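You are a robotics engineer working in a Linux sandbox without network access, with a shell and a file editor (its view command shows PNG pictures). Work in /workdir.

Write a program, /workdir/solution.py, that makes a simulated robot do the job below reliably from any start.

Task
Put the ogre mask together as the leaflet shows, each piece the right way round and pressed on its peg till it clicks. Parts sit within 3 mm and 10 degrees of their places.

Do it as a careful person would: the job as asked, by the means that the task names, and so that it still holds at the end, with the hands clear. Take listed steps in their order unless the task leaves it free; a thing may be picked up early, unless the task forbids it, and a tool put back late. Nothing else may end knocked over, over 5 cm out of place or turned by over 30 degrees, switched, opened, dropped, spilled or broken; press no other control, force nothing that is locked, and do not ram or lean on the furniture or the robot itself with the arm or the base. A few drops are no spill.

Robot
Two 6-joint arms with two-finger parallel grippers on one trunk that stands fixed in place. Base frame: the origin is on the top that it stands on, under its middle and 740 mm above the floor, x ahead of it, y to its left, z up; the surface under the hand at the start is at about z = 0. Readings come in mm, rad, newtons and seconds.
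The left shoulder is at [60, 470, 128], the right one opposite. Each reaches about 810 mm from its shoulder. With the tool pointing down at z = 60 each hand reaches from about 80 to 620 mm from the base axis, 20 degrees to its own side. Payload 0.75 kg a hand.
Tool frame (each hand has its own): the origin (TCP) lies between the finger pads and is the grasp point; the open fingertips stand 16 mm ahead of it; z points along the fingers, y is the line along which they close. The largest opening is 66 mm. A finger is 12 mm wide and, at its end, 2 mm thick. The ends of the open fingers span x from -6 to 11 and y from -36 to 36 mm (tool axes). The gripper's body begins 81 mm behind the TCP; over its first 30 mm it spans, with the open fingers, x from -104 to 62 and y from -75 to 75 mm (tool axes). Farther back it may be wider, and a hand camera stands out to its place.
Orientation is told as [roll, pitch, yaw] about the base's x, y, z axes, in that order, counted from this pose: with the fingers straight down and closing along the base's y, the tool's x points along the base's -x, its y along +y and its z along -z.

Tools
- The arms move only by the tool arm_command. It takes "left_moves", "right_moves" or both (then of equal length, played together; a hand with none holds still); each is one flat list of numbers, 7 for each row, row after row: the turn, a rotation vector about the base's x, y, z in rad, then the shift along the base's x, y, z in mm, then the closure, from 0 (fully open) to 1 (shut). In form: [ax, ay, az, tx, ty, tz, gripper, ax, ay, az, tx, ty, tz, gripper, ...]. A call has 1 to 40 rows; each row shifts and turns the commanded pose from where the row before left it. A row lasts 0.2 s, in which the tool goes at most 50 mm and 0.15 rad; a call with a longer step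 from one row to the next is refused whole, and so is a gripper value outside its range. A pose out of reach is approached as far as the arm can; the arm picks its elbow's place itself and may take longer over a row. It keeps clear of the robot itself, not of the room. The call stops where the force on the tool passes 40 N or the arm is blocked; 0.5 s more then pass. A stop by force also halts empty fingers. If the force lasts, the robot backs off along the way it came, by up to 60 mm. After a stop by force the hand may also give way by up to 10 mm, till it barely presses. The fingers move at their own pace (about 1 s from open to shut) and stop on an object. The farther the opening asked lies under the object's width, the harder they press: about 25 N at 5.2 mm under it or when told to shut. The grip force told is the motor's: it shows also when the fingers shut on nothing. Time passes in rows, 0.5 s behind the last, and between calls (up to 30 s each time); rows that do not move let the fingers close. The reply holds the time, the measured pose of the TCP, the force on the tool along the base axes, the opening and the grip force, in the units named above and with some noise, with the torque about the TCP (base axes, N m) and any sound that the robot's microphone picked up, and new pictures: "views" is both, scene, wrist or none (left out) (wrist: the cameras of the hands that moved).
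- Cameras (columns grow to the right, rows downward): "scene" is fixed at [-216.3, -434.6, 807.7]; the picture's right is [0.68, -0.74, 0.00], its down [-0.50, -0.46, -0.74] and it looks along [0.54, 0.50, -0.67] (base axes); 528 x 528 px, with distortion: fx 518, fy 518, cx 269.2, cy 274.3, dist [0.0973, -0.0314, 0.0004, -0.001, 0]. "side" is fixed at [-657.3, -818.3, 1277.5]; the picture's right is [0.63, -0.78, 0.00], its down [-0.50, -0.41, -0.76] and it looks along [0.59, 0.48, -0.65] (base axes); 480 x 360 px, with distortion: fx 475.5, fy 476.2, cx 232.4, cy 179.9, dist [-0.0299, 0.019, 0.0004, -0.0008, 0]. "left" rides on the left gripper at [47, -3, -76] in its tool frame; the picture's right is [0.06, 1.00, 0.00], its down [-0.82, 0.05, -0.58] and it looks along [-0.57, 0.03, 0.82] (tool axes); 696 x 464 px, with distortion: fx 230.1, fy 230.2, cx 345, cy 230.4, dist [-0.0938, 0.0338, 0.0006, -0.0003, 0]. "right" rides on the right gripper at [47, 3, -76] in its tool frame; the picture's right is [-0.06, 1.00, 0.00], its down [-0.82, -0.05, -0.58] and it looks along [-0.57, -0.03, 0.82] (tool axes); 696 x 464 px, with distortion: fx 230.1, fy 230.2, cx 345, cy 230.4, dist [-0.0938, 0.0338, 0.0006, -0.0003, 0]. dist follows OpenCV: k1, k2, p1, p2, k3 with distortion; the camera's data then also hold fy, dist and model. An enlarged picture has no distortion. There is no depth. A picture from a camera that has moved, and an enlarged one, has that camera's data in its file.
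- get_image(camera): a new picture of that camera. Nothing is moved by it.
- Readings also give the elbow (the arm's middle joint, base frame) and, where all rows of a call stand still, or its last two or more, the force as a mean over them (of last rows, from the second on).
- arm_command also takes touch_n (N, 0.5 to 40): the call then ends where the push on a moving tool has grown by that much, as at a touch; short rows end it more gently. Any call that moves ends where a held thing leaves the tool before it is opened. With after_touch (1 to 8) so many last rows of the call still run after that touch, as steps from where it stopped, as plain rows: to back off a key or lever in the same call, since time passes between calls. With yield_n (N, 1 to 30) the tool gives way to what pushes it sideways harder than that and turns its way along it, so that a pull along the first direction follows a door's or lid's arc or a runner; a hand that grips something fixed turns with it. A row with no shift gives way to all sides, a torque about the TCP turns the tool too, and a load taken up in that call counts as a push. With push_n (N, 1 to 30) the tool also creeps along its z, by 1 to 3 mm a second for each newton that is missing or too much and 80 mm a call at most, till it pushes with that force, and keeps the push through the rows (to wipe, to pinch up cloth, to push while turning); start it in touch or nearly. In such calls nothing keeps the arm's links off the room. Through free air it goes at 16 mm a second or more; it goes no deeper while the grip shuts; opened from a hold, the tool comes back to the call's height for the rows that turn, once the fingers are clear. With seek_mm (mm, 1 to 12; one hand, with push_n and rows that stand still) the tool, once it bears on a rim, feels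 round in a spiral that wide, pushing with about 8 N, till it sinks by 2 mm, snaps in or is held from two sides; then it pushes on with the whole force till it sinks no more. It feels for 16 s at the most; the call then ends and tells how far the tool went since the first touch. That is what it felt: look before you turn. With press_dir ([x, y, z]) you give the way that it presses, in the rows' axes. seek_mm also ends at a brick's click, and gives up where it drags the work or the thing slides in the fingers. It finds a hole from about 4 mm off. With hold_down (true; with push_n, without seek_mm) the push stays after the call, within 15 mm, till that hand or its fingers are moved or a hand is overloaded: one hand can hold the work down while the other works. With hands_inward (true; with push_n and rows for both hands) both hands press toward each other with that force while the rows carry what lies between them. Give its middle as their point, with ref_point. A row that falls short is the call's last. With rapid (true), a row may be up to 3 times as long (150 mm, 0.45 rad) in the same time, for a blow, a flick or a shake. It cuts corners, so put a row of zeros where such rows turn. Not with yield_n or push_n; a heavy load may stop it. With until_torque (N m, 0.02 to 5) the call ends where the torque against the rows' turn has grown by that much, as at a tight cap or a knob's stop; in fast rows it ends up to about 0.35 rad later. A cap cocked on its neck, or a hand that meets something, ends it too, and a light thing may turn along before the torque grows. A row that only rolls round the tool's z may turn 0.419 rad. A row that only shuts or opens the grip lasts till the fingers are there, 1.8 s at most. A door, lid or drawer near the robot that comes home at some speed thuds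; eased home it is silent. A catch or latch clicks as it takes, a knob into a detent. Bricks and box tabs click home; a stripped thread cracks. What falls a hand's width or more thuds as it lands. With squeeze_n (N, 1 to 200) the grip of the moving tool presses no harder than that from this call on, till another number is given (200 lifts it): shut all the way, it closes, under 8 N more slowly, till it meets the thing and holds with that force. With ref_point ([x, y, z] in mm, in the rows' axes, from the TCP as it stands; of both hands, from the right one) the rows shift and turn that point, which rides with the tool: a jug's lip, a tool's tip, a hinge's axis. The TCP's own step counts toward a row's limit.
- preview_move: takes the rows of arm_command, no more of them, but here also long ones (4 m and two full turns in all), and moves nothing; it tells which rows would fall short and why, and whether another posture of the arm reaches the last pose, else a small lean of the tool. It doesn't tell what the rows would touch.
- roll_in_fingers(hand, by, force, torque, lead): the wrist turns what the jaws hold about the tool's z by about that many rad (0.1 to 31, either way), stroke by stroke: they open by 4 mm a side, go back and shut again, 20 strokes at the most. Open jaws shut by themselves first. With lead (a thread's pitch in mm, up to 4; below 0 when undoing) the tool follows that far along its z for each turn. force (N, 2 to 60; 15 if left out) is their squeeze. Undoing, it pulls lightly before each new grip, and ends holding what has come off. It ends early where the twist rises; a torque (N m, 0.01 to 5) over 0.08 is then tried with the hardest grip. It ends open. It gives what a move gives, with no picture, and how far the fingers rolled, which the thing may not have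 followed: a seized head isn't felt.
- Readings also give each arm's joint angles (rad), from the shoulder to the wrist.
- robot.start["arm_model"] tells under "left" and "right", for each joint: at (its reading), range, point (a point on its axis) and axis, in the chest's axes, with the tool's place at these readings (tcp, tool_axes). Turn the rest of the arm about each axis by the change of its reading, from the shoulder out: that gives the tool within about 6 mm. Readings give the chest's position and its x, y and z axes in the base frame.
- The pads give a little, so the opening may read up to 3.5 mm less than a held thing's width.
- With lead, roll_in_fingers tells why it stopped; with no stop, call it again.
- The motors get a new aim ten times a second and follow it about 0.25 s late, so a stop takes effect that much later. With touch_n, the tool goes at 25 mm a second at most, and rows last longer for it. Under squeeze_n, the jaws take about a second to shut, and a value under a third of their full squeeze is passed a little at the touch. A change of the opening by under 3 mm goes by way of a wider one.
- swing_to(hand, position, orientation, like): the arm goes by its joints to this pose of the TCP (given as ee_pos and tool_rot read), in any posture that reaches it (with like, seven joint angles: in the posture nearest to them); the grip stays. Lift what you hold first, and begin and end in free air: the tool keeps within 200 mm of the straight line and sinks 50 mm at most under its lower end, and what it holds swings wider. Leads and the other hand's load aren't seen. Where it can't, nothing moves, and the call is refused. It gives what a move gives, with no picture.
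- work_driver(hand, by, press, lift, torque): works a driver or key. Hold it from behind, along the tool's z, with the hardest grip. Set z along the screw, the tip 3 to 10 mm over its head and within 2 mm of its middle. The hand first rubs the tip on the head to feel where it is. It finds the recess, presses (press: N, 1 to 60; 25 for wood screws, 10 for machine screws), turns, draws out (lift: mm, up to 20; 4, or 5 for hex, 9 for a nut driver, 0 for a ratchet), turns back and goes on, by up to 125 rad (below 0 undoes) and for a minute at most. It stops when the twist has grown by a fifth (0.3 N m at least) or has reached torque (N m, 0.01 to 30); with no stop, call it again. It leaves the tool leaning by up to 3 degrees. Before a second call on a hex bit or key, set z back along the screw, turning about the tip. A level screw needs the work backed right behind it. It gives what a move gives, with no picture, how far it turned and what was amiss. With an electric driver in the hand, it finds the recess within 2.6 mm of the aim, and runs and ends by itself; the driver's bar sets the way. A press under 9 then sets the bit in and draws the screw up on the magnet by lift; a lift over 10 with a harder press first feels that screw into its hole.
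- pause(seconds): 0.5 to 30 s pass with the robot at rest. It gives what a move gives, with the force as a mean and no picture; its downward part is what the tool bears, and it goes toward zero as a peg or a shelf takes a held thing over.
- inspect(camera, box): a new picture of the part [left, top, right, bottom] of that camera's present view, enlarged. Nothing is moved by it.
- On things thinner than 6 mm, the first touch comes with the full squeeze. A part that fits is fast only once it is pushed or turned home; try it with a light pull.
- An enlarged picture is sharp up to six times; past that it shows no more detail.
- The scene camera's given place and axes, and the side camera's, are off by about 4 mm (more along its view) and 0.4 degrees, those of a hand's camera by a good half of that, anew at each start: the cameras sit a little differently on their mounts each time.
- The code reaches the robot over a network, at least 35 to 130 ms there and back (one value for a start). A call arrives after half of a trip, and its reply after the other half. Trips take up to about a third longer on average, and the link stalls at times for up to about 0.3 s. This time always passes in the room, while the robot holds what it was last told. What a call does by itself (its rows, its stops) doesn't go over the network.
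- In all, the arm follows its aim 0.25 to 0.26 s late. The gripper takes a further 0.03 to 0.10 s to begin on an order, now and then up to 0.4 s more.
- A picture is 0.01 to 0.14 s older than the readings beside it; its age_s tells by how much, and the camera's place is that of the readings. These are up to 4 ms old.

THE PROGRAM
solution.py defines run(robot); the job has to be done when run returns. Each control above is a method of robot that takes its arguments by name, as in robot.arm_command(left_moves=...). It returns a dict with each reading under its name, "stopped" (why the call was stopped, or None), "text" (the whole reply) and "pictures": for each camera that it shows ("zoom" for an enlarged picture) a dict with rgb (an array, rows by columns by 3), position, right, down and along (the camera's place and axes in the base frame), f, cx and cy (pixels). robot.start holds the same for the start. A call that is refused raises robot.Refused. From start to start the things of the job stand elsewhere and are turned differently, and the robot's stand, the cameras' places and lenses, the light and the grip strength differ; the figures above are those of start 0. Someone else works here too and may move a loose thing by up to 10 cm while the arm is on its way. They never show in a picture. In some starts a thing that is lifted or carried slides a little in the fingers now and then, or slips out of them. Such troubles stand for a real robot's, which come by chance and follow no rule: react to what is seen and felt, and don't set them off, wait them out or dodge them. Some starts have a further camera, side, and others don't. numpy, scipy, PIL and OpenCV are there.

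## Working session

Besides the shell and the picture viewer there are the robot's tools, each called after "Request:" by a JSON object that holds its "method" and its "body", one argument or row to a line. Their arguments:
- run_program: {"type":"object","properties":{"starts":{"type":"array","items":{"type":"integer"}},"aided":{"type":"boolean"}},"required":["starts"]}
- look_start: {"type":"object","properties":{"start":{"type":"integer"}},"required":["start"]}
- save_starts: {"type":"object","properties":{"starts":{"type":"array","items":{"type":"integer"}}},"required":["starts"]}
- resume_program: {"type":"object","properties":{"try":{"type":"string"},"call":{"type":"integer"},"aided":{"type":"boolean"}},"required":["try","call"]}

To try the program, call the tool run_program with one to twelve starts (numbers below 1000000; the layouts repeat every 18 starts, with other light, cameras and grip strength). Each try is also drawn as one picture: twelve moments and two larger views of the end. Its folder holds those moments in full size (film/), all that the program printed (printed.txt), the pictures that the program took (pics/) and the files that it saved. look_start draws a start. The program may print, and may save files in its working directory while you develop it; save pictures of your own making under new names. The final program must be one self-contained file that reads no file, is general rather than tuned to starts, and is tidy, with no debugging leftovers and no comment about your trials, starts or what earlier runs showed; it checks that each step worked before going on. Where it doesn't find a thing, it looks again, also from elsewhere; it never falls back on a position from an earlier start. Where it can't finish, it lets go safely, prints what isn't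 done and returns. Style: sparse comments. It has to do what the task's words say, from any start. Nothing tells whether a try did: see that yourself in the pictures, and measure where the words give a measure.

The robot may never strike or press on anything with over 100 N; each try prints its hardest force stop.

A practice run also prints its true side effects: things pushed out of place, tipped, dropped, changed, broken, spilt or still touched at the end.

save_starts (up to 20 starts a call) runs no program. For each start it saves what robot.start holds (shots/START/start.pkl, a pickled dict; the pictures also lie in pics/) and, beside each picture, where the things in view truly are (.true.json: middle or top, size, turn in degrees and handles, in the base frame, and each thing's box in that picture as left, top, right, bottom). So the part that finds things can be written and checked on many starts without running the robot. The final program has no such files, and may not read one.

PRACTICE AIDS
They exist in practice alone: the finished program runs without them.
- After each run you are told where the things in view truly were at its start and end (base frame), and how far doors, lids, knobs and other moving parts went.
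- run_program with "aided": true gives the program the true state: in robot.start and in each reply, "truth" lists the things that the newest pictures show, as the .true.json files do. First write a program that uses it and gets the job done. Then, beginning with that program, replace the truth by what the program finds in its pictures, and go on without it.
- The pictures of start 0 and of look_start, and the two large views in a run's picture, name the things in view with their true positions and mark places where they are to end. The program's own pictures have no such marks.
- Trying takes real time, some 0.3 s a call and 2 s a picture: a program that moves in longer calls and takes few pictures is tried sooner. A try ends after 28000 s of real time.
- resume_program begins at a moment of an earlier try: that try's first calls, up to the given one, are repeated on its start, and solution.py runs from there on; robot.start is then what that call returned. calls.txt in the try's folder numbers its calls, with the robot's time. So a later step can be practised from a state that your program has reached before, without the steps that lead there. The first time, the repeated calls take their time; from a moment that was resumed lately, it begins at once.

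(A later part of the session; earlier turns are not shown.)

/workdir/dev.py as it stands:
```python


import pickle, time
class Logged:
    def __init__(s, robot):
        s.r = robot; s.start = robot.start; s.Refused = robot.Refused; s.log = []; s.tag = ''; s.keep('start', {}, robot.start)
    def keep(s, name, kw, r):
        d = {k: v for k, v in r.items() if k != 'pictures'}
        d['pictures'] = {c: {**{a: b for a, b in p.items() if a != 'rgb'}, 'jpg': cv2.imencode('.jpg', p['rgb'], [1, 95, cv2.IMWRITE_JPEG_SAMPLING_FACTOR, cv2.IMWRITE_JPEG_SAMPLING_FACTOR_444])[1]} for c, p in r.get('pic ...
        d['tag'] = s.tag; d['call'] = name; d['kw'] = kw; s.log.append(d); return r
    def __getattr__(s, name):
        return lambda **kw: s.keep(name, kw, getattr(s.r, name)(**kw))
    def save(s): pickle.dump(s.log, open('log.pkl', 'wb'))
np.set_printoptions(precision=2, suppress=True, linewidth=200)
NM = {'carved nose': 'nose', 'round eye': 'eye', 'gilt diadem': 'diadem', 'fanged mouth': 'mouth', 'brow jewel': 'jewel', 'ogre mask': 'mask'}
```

View /workdir/runs/018_start1/film.png

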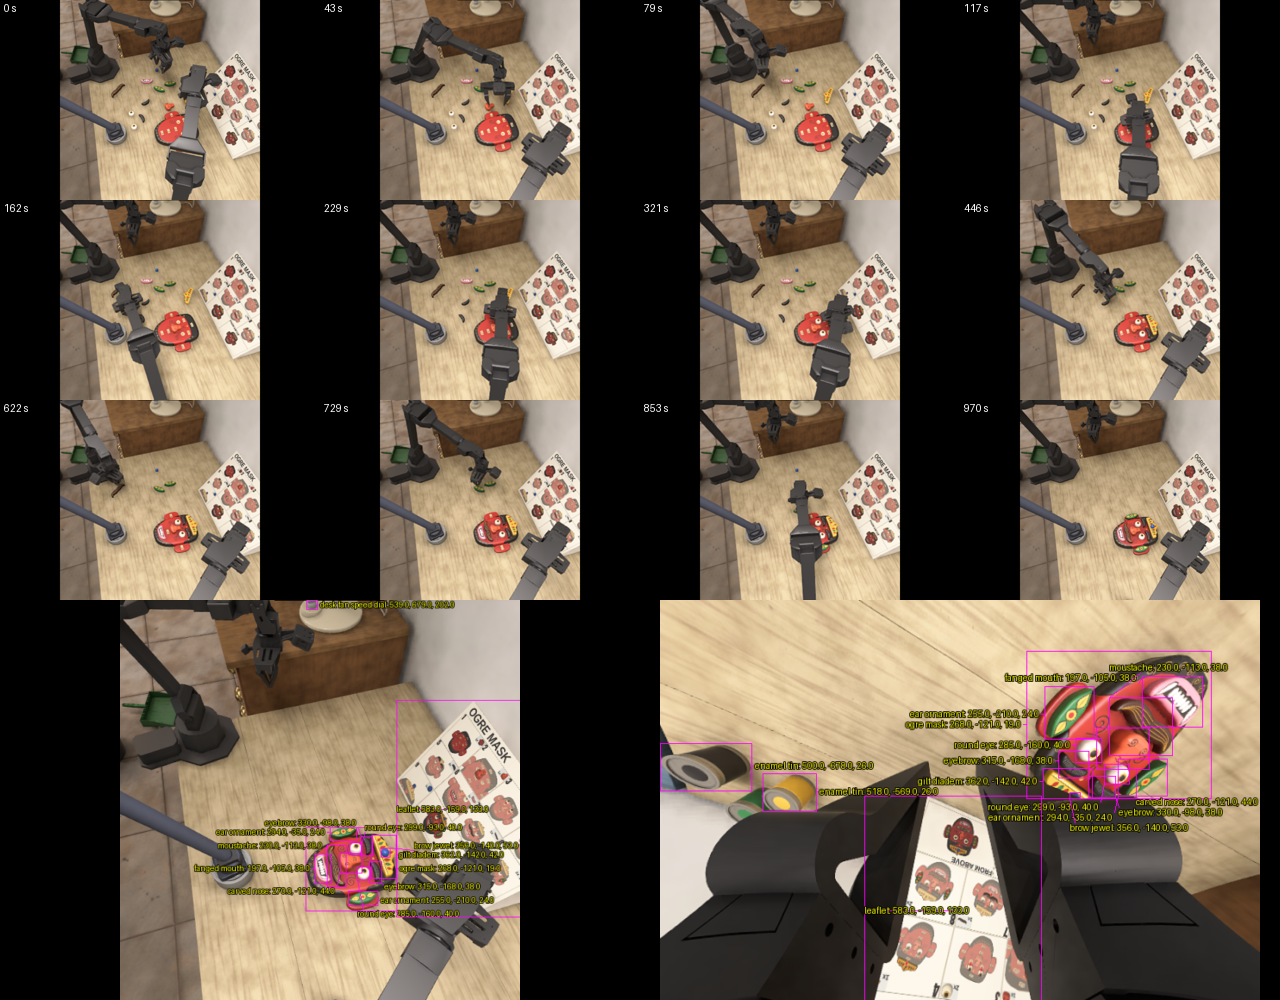

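```bash
cd /workdir && wc -l src/*.py && cat mk.sh build.sh
```

```text
   79 src/a_head.py
  150 src/b_models.py
   61 src/c_parts.py
  323 src/d_vision.py
  139 src/e_arm.py
   75 src/f_belief.py
  229 src/g_hand.py
  481 src/h_job.py
 1537 total
cd /workdir; cat src/[a-y]_*.py > vis.py; cat src/[a-y]_*.py dev.py ${1:-trace.py} > solution.py; python3 -c "import solution"
cd /workdir; cat src/[a-y]_*.py > vis.py
```

```bash
cd /workdir && cut -c1-170 runs/018_start1/trace.txt | tail -n +121
```

```text
 307  ** right None heard=snap 
 308  push_home R <360.0 -126.2 30.0 | 0.0 0.0 -99.9> -> 1.18 [29] clicks 4 <-0.4 1.0 1.1 | 2.9 3.2 -0.3>
 311  see_mask R -> True [0] fit(0.67,380)mask<271.7 -110.8 30.0 | 0.0 0.0 -99.8>
 311  offset R diadem <0.0 87.9 0.0 | 0.0 0.0 0.0> -> (0.95 0.01) [0] fit(0.98,715)<-0.1 0.7 0.6 | 0.2 0.4 -0.2>
 311 > fetch eyebrow <36.0 57.0 0.0 | 0.0 0.0 0.0>
 311  > pick R eyebrow<149.8 36.1 0.0 | 0.0 0.0 -86.2> <0.0 1.7 6.5 | 0.0 0.0 180.0>
 316   see_piece R eyebrow<149.8 36.1 0.0 | 0.0 0.0 -86.2> True -> None [1] fit(0.92,166)eyebrow<149.8 34.5 0.0 | 0.0 0.0 -86.1>
 318   see_piece R eyebrow<149.8 34.5 0.0 | 0.0 0.0 -86.1> False -> None [1] fit(0.86,155)eyebrow<149.8 34.4 0.0 | 0.0 0.0 -85.9>
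 322   descend R <151.5 34.6 6.5 | 0.0 0.0 94.1> 1.20 -> -0.70 [4] <-0.1 -0.2 -0.7 | -0.1 -0.4 0.1>
 325   see_held R -> None [1] fit(0.81,107) w 15.0 grasp <0.0 1.6 5.1 | 0.1 -0.8 179.4>
 325 > mount eyebrow <36.0 57.0 0.0 | 0.0 0.0 0.0>
 328  see_held R -> None [0] fit(0.94,124) w 15.0 grasp <-0.7 1.4 4.4 | 0.1 0.1 179.4>
 328  see_mask R -> True [0] fit(0.94,598)mask<272.7 -109.8 30.0 | 0.0 0.0 -99.8>
 331  descend R <322.7 -155.0 43.0 | 0.0 0.0 -99.8> 1.20 1.50 -> -0.25 [2] <0.5 -0.3 -0.3 | -0.1 0.2 -0.4>
 332  see_held R -> None [0] fit(0.95,126) w 15.0 grasp <-1.1 1.5 4.0 | 0.1 0.5 179.8>
 332  see_mask R -> True [0] fit(0.97,402)mask<272.9 -109.8 30.0 | 0.0 0.0 -99.8>
 335  descend R <323.0 -155.0 40.5 | 0.0 0.0 -99.8> 0.55 -> -0.93 [3] <-0.1 0.4 -0.9 | 0.2 0.2 -0.0>
 343  ** right None heard=snap 
 344  push_home R <323.0 -155.0 30.0 | 0.0 0.0 -99.8> -> -0.43 [12] clicks 5 <2.8 -0.5 -0.4 | -0.1 0.5 -0.2>
 347  see_mask R -> True [0] fit(0.92,688)mask<271.1 -110.4 30.0 | 0.0 0.0 -100.8>
 347  offset R eyebrow <36.0 57.0 0.0 | 0.0 0.0 0.0> -> (0.66 0.01) [0] fit(0.91,159)<-0.0 0.1 -0.6 | -0.3 0.2 -0.2>
 347 > fetch eyebrow <-36.0 57.0 0.0 | 0.0 0.0 0.0>
 347  > bring_near eyebrow<206.9 115.8 0.0 | 0.0 0.0 -168.3> ((1.05 <0.0 1.7 6.5 | 0.0 0.0 0.0>) (0.14 <0.0 1.7 6.5 | 0.0 0.0 180.0>))
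 347   > pick L eyebrow<206.9 115.8 0.0 | 0.0 0.0 -168.3> <0.0 1.7 5.0 | 0.0 0.0 180.0>
 352    see_piece L eyebrow<206.9 115.8 0.0 | 0.0 0.0 -168.3> True -> None [1] fit(0.95,171)eyebrow<206.9 115.0 0.0 | 0.0 0.0 -169.2>
 354    see_piece L eyebrow<206.9 115.0 0.0 | 0.0 0.0 -169.2> False -> None [1] fit(0.90,162)eyebrow<206.9 115.0 0.0 | 0.0 0.0 -169.3>
 357    descend L <207.2 113.4 5.0 | 0.0 0.0 10.7> 1.20 -> 0.17 [3] <0.9 0.0 0.2 | -1.4 -0.3 0.2>
 360    see_held L -> None [1] fit(0.86,114) w 15.3 grasp <0.1 1.7 4.1 | 1.4 -0.5 178.6>
 360   > put_down L <222.0 42.0 0.0 | 0.0 0.0 -168.3>
 364    see_held L -> None [1] fit(0.86,116) w 15.3 grasp <0.0 1.7 3.9 | 1.4 -0.5 178.1>
 367    descend L <222.0 42.0 -1.0 | 0.0 0.0 -168.3> 3 1.50 -> 0.74 [3] <-0.5 0.0 0.7 | 0.8 0.3 -0.3>
 369  > pick R eyebrow<222.5 42.1 0.0 | 0.0 0.0 -168.7> <0.0 1.7 6.5 | 0.0 0.0 180.0>
 376   see_piece R eyebrow<222.5 42.1 0.0 | 0.0 0.0 -168.7> True -> None [1] fit(0.80,144)eyebrow<221.6 41.4 0.0 | 0.0 0.0 -169.4>
 378   see_piece R eyebrow<221.6 41.4 0.0 | 0.0 0.0 -169.4> False -> None [1] fit(0.84,152)eyebrow<221.7 41.4 0.0 | 0.0 0.0 -169.6>
 382   descend R <222.0 39.7 6.5 | 0.0 0.0 10.4> 1.20 -> -0.72 [4] <0.4 -0.5 -0.7 | -0.1 -0.2 0.1>
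 385   see_held R -> None [1] fit(0.84,110) w 14.8 grasp <0.6 1.7 6.1 | 0.1 0.5 179.3>
 385 > mount eyebrow <-36.0 57.0 0.0 | 0.0 0.0 0.0>
 389  see_held R -> None [0] fit(0.85,111) w 14.8 grasp <0.6 1.5 6.3 | 0.1 0.5 179.1>
 389  see_mask R -> True [0] fit(0.89,1100)mask<271.7 -110.1 30.0 | 0.0 0.0 -100.7>
 392  descend R <334.4 -85.4 43.0 | 0.0 0.0 -100.7> 1.20 1.50 -> -0.10 [2] <-0.1 0.7 -0.1 | -0.2 0.2 -0.1>
 393  see_held R -> None [0] fit(0.83,108) w 14.8 grasp <0.7 1.6 6.5 | 0.2 0.5 179.3>
 393  see_mask R -> True [0] fit(0.88,813)mask<271.8 -110.1 30.0 | 0.0 0.0 -100.8>
 399  descend R <334.5 -85.3 40.5 | 0.0 0.0 -100.8> 0.55 -> 0.35 [6] <-0.5 0.1 0.4 | -0.3 0.5 -0.0>
 406  ** right None heard=snap 
 407  push_home R <334.5 -85.3 30.0 | 0.0 0.0 -100.8> -> -0.04 [14] clicks 6 <1.8 0.3 -0.0 | -0.2 1.0 -0.0>
 410  see_mask R -> True [0] fit(0.86,980)mask<271.5 -110.2 30.0 | 0.0 0.0 -100.7>
 410  offset R eyebrow <-36.0 57.0 0.0 | 0.0 0.0 0.0> -> (0.27 0.02) [0] fit(0.80,140)<0.0 0.2 0.1 | -0.1 0.2 -1.1>
 410 > fetch mouth <0.0 -72.1 0.0 | 0.0 0.0 0.0>
 410  > bring_near mouth<272.5 256.5 0.0 | 0.0 0.0 -25.0> ((2.20 <0.0 -1.5 6.0 | 0.0 0.0 0.0>) (0.06 <0.0 -1.5 6.0 | 0.0 0.0 180.0>))
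 410   > pick L mouth<272.5 256.5 0.0 | 0.0 0.0 -25.0> <0.0 -1.5 5.0 | 0.0 0.0 0.0>
 416    see_piece L mouth<272.5 256.5 0.0 | 0.0 0.0 -25.0> True -> None [1] fit(0.99,422)mouth<272.5 256.2 0.0 | 0.0 0.0 -25.0>
 418    see_piece L mouth<272.5 256.2 0.0 | 0.0 0.0 -25.0> False -> None [1] fit(0.99,424)mouth<272.5 256.3 0.0 | 0.0 0.0 -25.0>
 422    descend L <271.9 254.9 5.0 | 0.0 0.0 -25.0> 1.20 -> -0.48 [4] <-0.9 0.8 -0.5 | -0.1 0.0 -0.1>
 425    see_held L -> None [1] fit(0.98,375) w 24.8 grasp <-2.1 -1.7 4.8 | -0.3 -0.4 -0.1>
 425   > put_down L <186.0 54.0 0.0 | 0.0 0.0 -53.6>
 429    see_held L -> None [1] fit(0.98,376) w 24.8 grasp <-2.1 -1.7 4.8 | -0.5 -0.5 -0.1>
 432    descend L <186.0 54.0 -1.0 | 0.0 0.0 -53.6> 3 1.50 -> 1.44 [3] <-1.2 0.3 1.4 | -0.2 -1.1 -0.0>
 434  > pick R mouth<185.5 55.2 0.0 | 0.0 0.0 -53.6> <0.0 -1.5 6.0 | 0.0 0.0 180.0>
 441   see_piece R mouth<185.5 55.2 0.0 | 0.0 0.0 -53.6> True -> None [1] fit(0.97,418)mouth<184.9 55.9 0.0 | 0.0 0.0 -53.6>
 443   see_piece R mouth<184.9 55.9 0.0 | 0.0 0.0 -53.6> False -> None [1] fit(0.99,424)mouth<184.7 56.1 0.0 | 0.0 0.0 -53.7>
 445   descend R <183.5 55.2 6.0 | 0.0 0.0 126.3> 1.20 -> -0.99 [2] <-0.2 0.2 -1.0 | 0.1 -0.4 -0.2>
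 448   see_held R -> None [1] fit(0.98,378) w 25.3 grasp <-2.3 -1.4 5.3 | -0.2 1.5 -179.4>
 448 > mount mouth <0.0 -72.1 0.0 | 0.0 0.0 0.0>
 451  see_held R -> None [0] fit(0.98,373) w 25.3 grasp <-2.3 -1.3 5.3 | -0.3 1.7 -179.6>
 451  see_mask R -> True [0] fit(0.81,575)mask<271.8 -110.9 30.0 | 0.0 0.0 -100.7>
 454  descend R <201.0 -97.6 43.0 | 0.0 0.0 -100.7> 1.20 1.50 -> 1.05 [2] <0.2 -0.2 1.0 | -0.1 0.1 -0.3>
 455  see_held R -> None [0] fit(0.97,369) w 25.3 grasp <-2.3 -1.3 5.4 | -0.4 1.7 -179.6>
 455  see_mask R -> True [0] fit(0.89,337)mask<272.0 -111.0 30.0 | 0.0 0.0 -100.6>
 457  descend R <201.1 -97.7 40.5 | 0.0 0.0 -100.6> 0.55 -> 0.39 [2] <-0.1 -0.2 0.4 | 0.2 0.5 -0.3>
 461  push_home R <201.1 -97.7 30.0 | 0.0 0.0 -100.6> -> 6.57 [6] clicks 6 <-1.5 0.5 6.6 | 0.4 1.6 0.2>
 464  descend R <201.1 -97.7 43.0 | 0.0 0.0 -100.6> 1.20 1.50 -> -0.10 [2] <0.0 0.3 -0.1 | 0.6 2.2 -0.1>
 465  see_held R -> None [0] fit(0.94,359) w 25.3 grasp <-2.4 -1.4 5.1 | -0.5 5.4 -179.8>
 465  see_mask R -> True [0] fit(0.91,342)mask<272.0 -111.1 30.0 | 0.0 0.0 -100.7>
 468  descend R <201.2 -97.8 40.5 | 0.0 0.0 -100.7> 0.55 -> -0.56 [3] <0.2 -0.3 -0.6 | 0.6 -0.8 -0.2>
 478  ** right None heard=snap 
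 479  push_home R <201.2 -97.8 30.0 | 0.0 0.0 -100.7> -> -0.36 [14] clicks 7 <3.6 -0.4 -0.4 | 1.0 -0.0 -0.1>
 482  see_mask R -> True [0] fit(0.83,511)mask<270.7 -112.1 30.0 | 0.0 0.0 -100.2>
 482  offset R mouth <0.0 -72.1 0.0 | 0.0 0.0 0.0> -> (0.38 0.02) [0] fit(0.93,398)<-0.0 0.3 -0.3 | 1.0 -0.9 -0.4>
 482 > fetch moustache <0.0 -38.0 0.0 | 0.0 0.0 0.0>
 482  > bring_near moustache<91.3 268.5 0.0 | 0.0 0.0 -149.1> ((1.96 <26.0 -2.1 7.0 | 0.0 0.0 -2.9>) (0.08 <26.0 -2.1 7.0 | 0.0 0.0 177.1>) (1.67 <-26.0 -2.1 7.0 | 0.0 0.
 482   > pick L moustache<91.3 268.5 0.0 | 0.0 0.0 -149.1> <0.0 -2.1 5.0 | 0.0 0.0 -2.9>
 488    > look_round L [ 91.34 268.49]
 492     spot_pieces L -> None [1] ear (313,166) ear (391,173) jewe(366,312)
 492    !! see_piece: the moustache is not where it was
 492   !! pick: the moustache is not where it was
 492  !! bring_near: the moustache is not where it was
 492 !! fetch: the moustache is not where it was
 492 > recover 
 492 > fetch moustache <0.0 -38.0 0.0 | 0.0 0.0 0.0>
 496  spot_pieces L -> None [1] ear (313,166) ear (391,173) jewe(366,312) mous(92,269)
 496  > bring_near moustache<91.7 269.2 0.0 | 0.0 0.0 -149.1> ((1.96 <26.0 -2.1 7.0 | 0.0 0.0 -2.9>) (0.08 <26.0 -2.1 7.0 | 0.0 0.0 177.1>) (1.67 <-26.0 -2.1 7.0 | 0.0 0.
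 496   > pick L moustache<91.7 269.2 0.0 | 0.0 0.0 -149.1> <0.0 -2.1 5.0 | 0.0 0.0 177.1>
 498    see_piece L moustache<91.7 269.2 0.0 | 0.0 0.0 -149.1> True -> None [1] fit(0.79,380)moustache<92.3 269.0 0.0 | 0.0 0.0 -149.2>
 500    see_piece L moustache<92.3 269.0 0.0 | 0.0 0.0 -149.2> False -> None [1] fit(0.80,381)moustache<92.5 269.2 0.0 | 0.0 0.0 -149.2>
 504    descend L <91.4 271.0 5.0 | 0.0 0.0 28.0> 1.20 -> -0.94 [4] <0.6 1.1 -0.9 | -0.5 -0.1 -0.2>
 507    see_held L -> None [1] fit(0.91,370) w 19.3 grasp <-0.9 -1.0 2.9 | 0.5 0.4 -179.6>
 507   > put_down L <186.0 54.0 0.0 | 0.0 0.0 -149.1>
 511    see_held L -> None [1] fit(0.89,364) w 19.3 grasp <-1.0 -0.9 2.7 | 0.5 0.6 -179.7>
 515    descend L <186.0 54.0 -1.0 | 0.0 0.0 -149.1> 3 1.50 -> 2.50 [4] <-0.4 -0.1 2.5 | 0.9 -0.2 -0.1>
 517  > pick R moustache<186.3 54.3 0.0 | 0.0 0.0 -149.2> <-26.0 -2.1 7.0 | 0.0 0.0 -177.1>
 525   see_piece R moustache<186.3 54.3 0.0 | 0.0 0.0 -149.2> True -> None [1] fit(0.60,274)moustache<186.7 53.5 0.0 | 0.0 0.0 -149.2>
 527   see_piece R moustache<186.7 53.5 0.0 | 0.0 0.0 -149.2> False -> None [1] fit(0.68,289)moustache<186.8 53.4 0.0 | 0.0 0.0 -149.2>
 531   descend R <208.1 68.5 7.0 | 0.0 0.0 33.7> 1.20 -> -0.26 [4] <-0.1 0.6 -0.3 | 0.2 -0.1 -0.1>
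 534   see_held R -> None [1] fit(0.76,277) w 19.5 grasp <-26.5 -2.0 7.0 | -0.3 -0.8 -177.9>
 534 > mount moustache <0.0 -38.0 0.0 | 0.0 0.0 0.0>
 537  see_held R -> None [0] fit(0.91,334) w 19.5 grasp <-26.7 -1.8 6.8 | -0.2 -0.8 -178.0>
 537  see_mask R -> True [0] fit(0.86,1368)mask<270.4 -111.9 30.0 | 0.0 0.0 -100.2>
 540  descend R <233.0 -105.2 43.0 | 0.0 0.0 -100.2> 1.20 1.50 -> 0.19 [2] <0.8 0.1 0.2 | -0.3 0.2 -0.0>
 541  see_held R -> None [0] fit(0.91,333) w 19.5 grasp <-26.8 -1.8 6.5 | -0.3 -0.7 -178.0>
 541  see_mask R -> True [0] fit(0.80,761)mask<270.4 -112.0 30.0 | 0.0 0.0 -100.3>
 545  descend R <233.0 -105.3 40.5 | 0.0 0.0 -100.3> 0.55 -> -0.14 [4] <-0.0 0.2 -0.1 | -0.2 0.5 0.0>
 554  ** right None heard=snap 
 555  push_home R <233.0 -105.3 30.0 | 0.0 0.0 -100.3> -> -0.32 [14] clicks 8 <1.6 0.8 -0.2 | -0.3 0.7 0.1>
 556  ** right None heard=pop 
 558  see_mask R -> True [0] fit(0.81,1027)mask<269.7 -112.4 30.0 | 0.0 0.0 -99.9>
 558  offset R moustache <0.0 -38.0 0.0 | 0.0 0.0 0.0> -> (0.59 0.02) [0] fit(0.83,375)<-0.1 0.1 0.6 | 0.4 0.8 -0.0>
 558 > fetch ear ornament <89.8 8.0 -15.6 | 0.0 0.0 0.0>
 558  > bring_near ear ornament<313.2 166.6 0.0 | 0.0 0.0 40.3> ((0.32 <0.0 0.0 12.0 | 0.0 0.0 90.0>) (0.62 <0.0 0.0 12.0 | 0.0 0.0 -90.0>))
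 558   > pick L ear ornament<313.2 166.6 0.0 | 0.0 0.0 40.3> <0.0 0.0 5.0 | 0.0 0.0 -90.0>
 564    see_piece L ear ornament<313.2 166.6 0.0 | 0.0 0.0 40.3> True -> None [1] fit(0.96,333)ear ornament<313.1 166.2 0.0 | 0.0 0.0 40.6>
 566    see_piece L ear ornament<313.1 166.2 0.0 | 0.0 0.0 40.6> False -> None [1] fit(0.98,341)ear ornament<313.2 166.1 0.0 | 0.0 0.0 40.7>
 569    descend L <313.2 166.1 5.0 | 0.0 0.0 -49.3> 1.20 -> -0.26 [3] <0.3 0.8 -0.3 | 0.3 -1.4 0.6>
 572    see_held L -> None [1] fit(0.85,257) w 24.5 grasp <-0.1 2.7 5.9 | -1.1 -0.4 -89.9>
 572   > put_down L <222.0 42.0 0.0 | 0.0 0.0 40.3>
 576    see_held L -> None [1] fit(0.85,257) w 24.5 grasp <-0.2 3.3 6.6 | -0.2 -0.4 -89.9>
 579    descend L <222.0 42.0 -1.0 | 0.0 0.0 40.3> 3 1.50 -> 0.05 [3] <0.3 -1.6 0.1 | -0.3 -0.5 -0.2>
 581  > pick R ear ornament<223.3 41.0 0.0 | 0.0 0.0 40.1> <0.0 0.0 12.0 | 0.0 0.0 90.0>
 587   see_piece R ear ornament<223.3 41.0 0.0 | 0.0 0.0 40.1> True -> None [1] fit(0.94,327)ear ornament<220.9 43.2 0.0 | 0.0 0.0 40.0>
 589   see_piece R ear ornament<220.9 43.2 0.0 | 0.0 0.0 40.0> False -> None [1] fit(0.95,330)ear ornament<221.0 43.3 0.0 | 0.0 0.0 40.1>
 593   descend R <221.0 43.3 12.0 | 0.0 0.0 130.1> 1.20 -> 0.50 [4] <0.7 -0.3 0.5 | 0.3 -0.3 -0.2>
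 596   see_held R -> None [1] fit(0.82,258) w 24.3 grasp <0.1 3.1 14.5 | 1.3 0.2 89.3>
 596 > mount ear ornament <89.8 8.0 -15.6 | 0.0 0.0 0.0>
 601  see_held R -> None [0] fit(0.80,251) w 24.3 grasp <0.1 3.0 14.9 | 1.0 0.3 89.3>
 601  see_mask R -> True [0] fit(0.74,453)mask<270.2 -113.7 30.0 | 0.0 0.0 -99.9>
 606  descend R <262.7 -203.6 27.4 | 0.0 0.0 -99.9> 1.20 1.50 -> -1.29 [4] <0.3 1.0 -1.3 | 0.3 0.5 0.1>
 607  see_held R -> None [0] fit(0.79,248) w 24.3 grasp <0.1 3.0 14.9 | 0.7 0.3 89.2>
 607  see_mask R -> True [0] fit(0.75,229)mask<270.2 -113.9 30.0 | 0.0 0.0 -99.9>
 607  descend R <262.8 -203.7 24.9 | 0.0 0.0 -99.9> 0.55 -> 0.70 [0] <0.3 0.4 0.7 | 0.6 0.6 0.2>
 618  ** right None heard=snap 
 619  push_home R <262.8 -203.7 14.4 | 0.0 0.0 -99.9> -> -1.81 [12] clicks 9 <3.2 -0.8 -2.2 | 0.9 1.5 -0.6>
 622  see_mask R -> True [0] fit(0.75,380)mask<268.0 -118.0 30.0 | 0.0 0.0 -100.9>
 622  offset R ear ornament <89.8 8.0 -15.6 | 0.0 0.0 0.0> -> (3.01 0.01) [0] fit(0.96,332)<0.6 0.7 -2.9 | 0.5 -0.5 0.1>
 622 > fetch ear ornament <-89.8 8.0 -15.6 | 0.0 0.0 0.0>
 622  > bring_near ear ornament<390.8 173.0 0.0 | 0.0 0.0 72.8> ((0.37 <0.0 0.0 12.0 | 0.0 0.0 90.0>) (0.57 <0.0 0.0 12.0 | 0.0 0.0 -90.0>))
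 622   > pick L ear ornament<390.8 173.0 0.0 | 0.0 0.0 72.8> <0.0 0.0 5.0 | 0.0 0.0 -90.0>
 627    see_piece L ear ornament<390.8 173.0 0.0 | 0.0 0.0 72.8> True -> None [1] fit(0.96,332)ear ornament<391.1 172.3 0.0 | 0.0 0.0 73.0>
 629    see_piece L ear ornament<391.1 172.3 0.0 | 0.0 0.0 73.0> False -> None [1] fit(0.97,337)ear ornament<391.2 172.2 0.0 | 0.0 0.0 73.1>
 632    descend L <391.2 172.2 5.0 | 0.0 0.0 -16.9> 1.20 -> 0.21 [3] <-0.1 -0.1 0.2 | -0.1 -1.0 -0.2>
 635    see_held L -> None [1] fit(0.81,245) w 24.4 grasp <-0.2 2.4 6.2 | -0.3 0.0 -90.4>
 635   > put_down L <258.0 30.0 0.0 | 0.0 0.0 72.8>
 639    see_held L -> None [1] fit(0.79,240) w 24.4 grasp <-0.2 2.8 6.8 | 0.1 0.0 -90.3>
 642    descend L <258.0 30.0 -1.0 | 0.0 0.0 72.8> 3 1.50 -> -0.30 [3] <1.1 0.8 -0.3 | -0.3 0.5 -0.1>
 644  > pick R ear ornament<257.6 31.3 0.0 | 0.0 0.0 -107.2> <0.0 0.0 12.0 | 0.0 0.0 90.0>
 652   see_piece R ear ornament<257.6 31.3 0.0 | 0.0 0.0 -107.2> True -> None [1] fit(0.93,323)ear ornament<255.4 31.0 0.0 | 0.0 0.0 -107.1>
 654   see_piece R ear ornament<255.4 31.0 0.0 | 0.0 0.0 -107.1> False -> None [1] fit(0.95,330)ear ornament<255.7 30.8 0.0 | 0.0 0.0 -107.1>
 658   descend R <255.7 30.8 12.0 | 0.0 0.0 -17.1> 1.20 -> -0.72 [4] <-0.7 -0.1 -0.7 | 0.2 0.3 0.0>
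 661   see_held R -> None [1] fit(0.80,245) w 24.2 grasp <0.1 -1.8 12.7 | 0.5 0.1 90.1>
 661 > mount ear ornament <-89.8 8.0 -15.6 | 0.0 0.0 0.0>
 665  see_held R -> None [0] fit(0.88,269) w 24.2 grasp <0.1 -1.9 12.8 | 0.4 -0.0 90.2>
 665  see_mask R -> True [0] fit(0.68,595)mask<268.4 -118.5 30.0 | 0.0 0.0 -101.0>
 668  descend R <293.4 -31.9 27.4 | 0.0 0.0 -101.0> 1.20 1.50 -> 0.24 [2] <0.8 0.4 0.2 | -0.2 0.1 0.1>
 669  see_held R -> None [0] fit(0.87,268) w 24.2 grasp <0.1 -1.8 12.7 | 0.3 -0.1 90.2>
 669  see_mask R -> True [0] fit(0.72,279)mask<268.4 -118.6 30.0 | 0.0 0.0 -101.0>
 670  descend R <293.4 -32.0 24.9 | 0.0 0.0 -101.0> 0.55 -> 0.37 [1] <-0.4 0.3 0.4 | -0.0 0.6 -0.0>
 676  ** right None heard=snap 
 677  push_home R <293.4 -32.0 14.4 | 0.0 0.0 -101.0> -> -1.86 [8] clicks 10 <1.5 0.4 -1.9 | 0.2 1.2 -0.1>
 680  see_mask R -> True [0] fit(0.71,263)mask<267.6 -121.2 30.0 | 0.0 0.0 -101.0>
 680  offset R ear ornament <-89.8 8.0 -15.6 | 0.0 0.0 0.0> -> (1.63 0.01) [0] fit(0.93,322)<-0.1 0.6 -1.5 | 0.3 0.1 0.1>
 680 > fetch jewel <0.0 90.9 15.0 | 0.0 0.0 0.0>
 680  > bring_near jewel<367.1 311.4 0.0 | 0.0 0.0 -0.0> ((0.77 <0.0 0.0 3.0 | 0.0 0.0 0.0>) (0.17 <0.0 0.0 3.0 | 0.0 0.0 180.0>) (0.63 <0.0 0.0 3.0 | 0.0 0.0 25.8>) (0.0
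 680   > pick L jewel<367.1 311.4 0.0 | 0.0 0.0 -0.0> <0.0 0.0 3.0 | 0.0 0.0 -30.0>
 686    see_piece L jewel<367.1 311.4 0.0 | 0.0 0.0 -0.0> True -> None [1] fit(1.00,52)jewel<367.1 310.9 0.0 | 0.0 0.0 -0.4>
 688    see_piece L jewel<367.1 310.9 0.0 | 0.0 0.0 -0.4> False -> None [1] fit(1.00,52)jewel<367.2 310.8 0.0 | 0.0 0.0 -0.8>
 692    descend L <367.2 310.8 3.0 | 0.0 0.0 -30.8> 1.20 -> -0.43 [4] <-0.3 -0.5 -0.4 | 0.3 -1.8 -0.3>
 695    see_held L -> None [1] fit(0.94,31) w 18.7 grasp <-1.9 0.9 3.2 | -0.5 -1.4 -30.3>
 695   > put_down L <258.0 30.0 0.0 | 0.0 0.0 -0.0>
 699    see_held L -> None [1] fit(0.81,28) w 18.7 grasp <-2.1 1.0 3.6 | -0.4 -1.3 -30.3>
 702    descend L <258.0 30.0 -1.0 | 0.0 0.0 -0.0> 3 1.50 -> 0.45 [3] <0.0 -0.4 0.5 | -0.3 -0.2 -0.2>
 704  > pick R jewel<258.0 29.6 0.0 | 0.0 0.0 -90.2> <0.0 0.0 3.0 | 0.0 0.0 154.2>
 711   see_piece R jewel<258.0 29.6 0.0 | 0.0 0.0 -90.2> True -> None [1] fit(0.90,47)jewel<257.9 30.8 0.0 | 0.0 0.0 -90.2>
 713   see_piece R jewel<257.9 30.8 0.0 | 0.0 0.0 -90.2> False -> None [1] fit(1.00,52)jewel<257.8 30.8 0.0 | 0.0 0.0 -90.2>
 716   descend R <257.8 30.8 3.0 | 0.0 0.0 64.0> 1.20 -> -0.86 [3] <-0.8 0.2 -0.9 | -0.2 0.1 0.1>
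 719   see_held R -> None [1] fit(0.15,6) w 18.9 grasp <1.2 -0.3 5.1 | 0.3 0.2 154.2>
 719 > mount jewel <0.0 90.9 15.0 | 0.0 0.0 0.0>
 722  see_held R -> None [0] fit(1.00,36) w 18.9 grasp <0.8 -0.4 5.1 | 0.3 0.3 154.2>
 722  see_mask R -> True [0] fit(0.83,1382)mask<267.5 -120.7 30.0 | 0.0 0.0 -101.0>
 727  descend R <356.7 -138.0 58.0 | 0.0 0.0 -101.0> 1.20 1.50 -> 0.18 [4] <0.1 -0.7 0.2 | -0.0 0.3 -0.0>
 728  see_held R -> None [0] fit(0.89,32) w 18.9 grasp <0.7 -0.3 4.8 | 0.4 0.5 154.3>
 728  see_mask R -> True [0] fit(0.81,905)mask<267.5 -120.8 30.0 | 0.0 0.0 -101.0>
 732  descend R <356.7 -138.1 55.5 | 0.0 0.0 -101.0> 0.55 -> -0.93 [4] <0.2 -0.4 -0.9 | -0.0 0.1 -0.2>
 741  ** right None heard=snap 
 742  push_home R <356.7 -138.1 45.0 | 0.0 0.0 -101.0> -> -2.54 [14] clicks 11 <4.3 -1.2 -2.6 | 0.2 0.2 -0.3>
 745  see_mask R -> True [0] fit(0.83,1191)mask<265.0 -121.5 30.0 | 0.0 0.0 -102.5>
 745  offset R jewel <0.0 90.9 15.0 | 0.0 0.0 0.0> -> None [0] fit(0.00,0)<-0.0 0.0 0.0 | 0.0 0.0 0.0>
 745 > recover 
```

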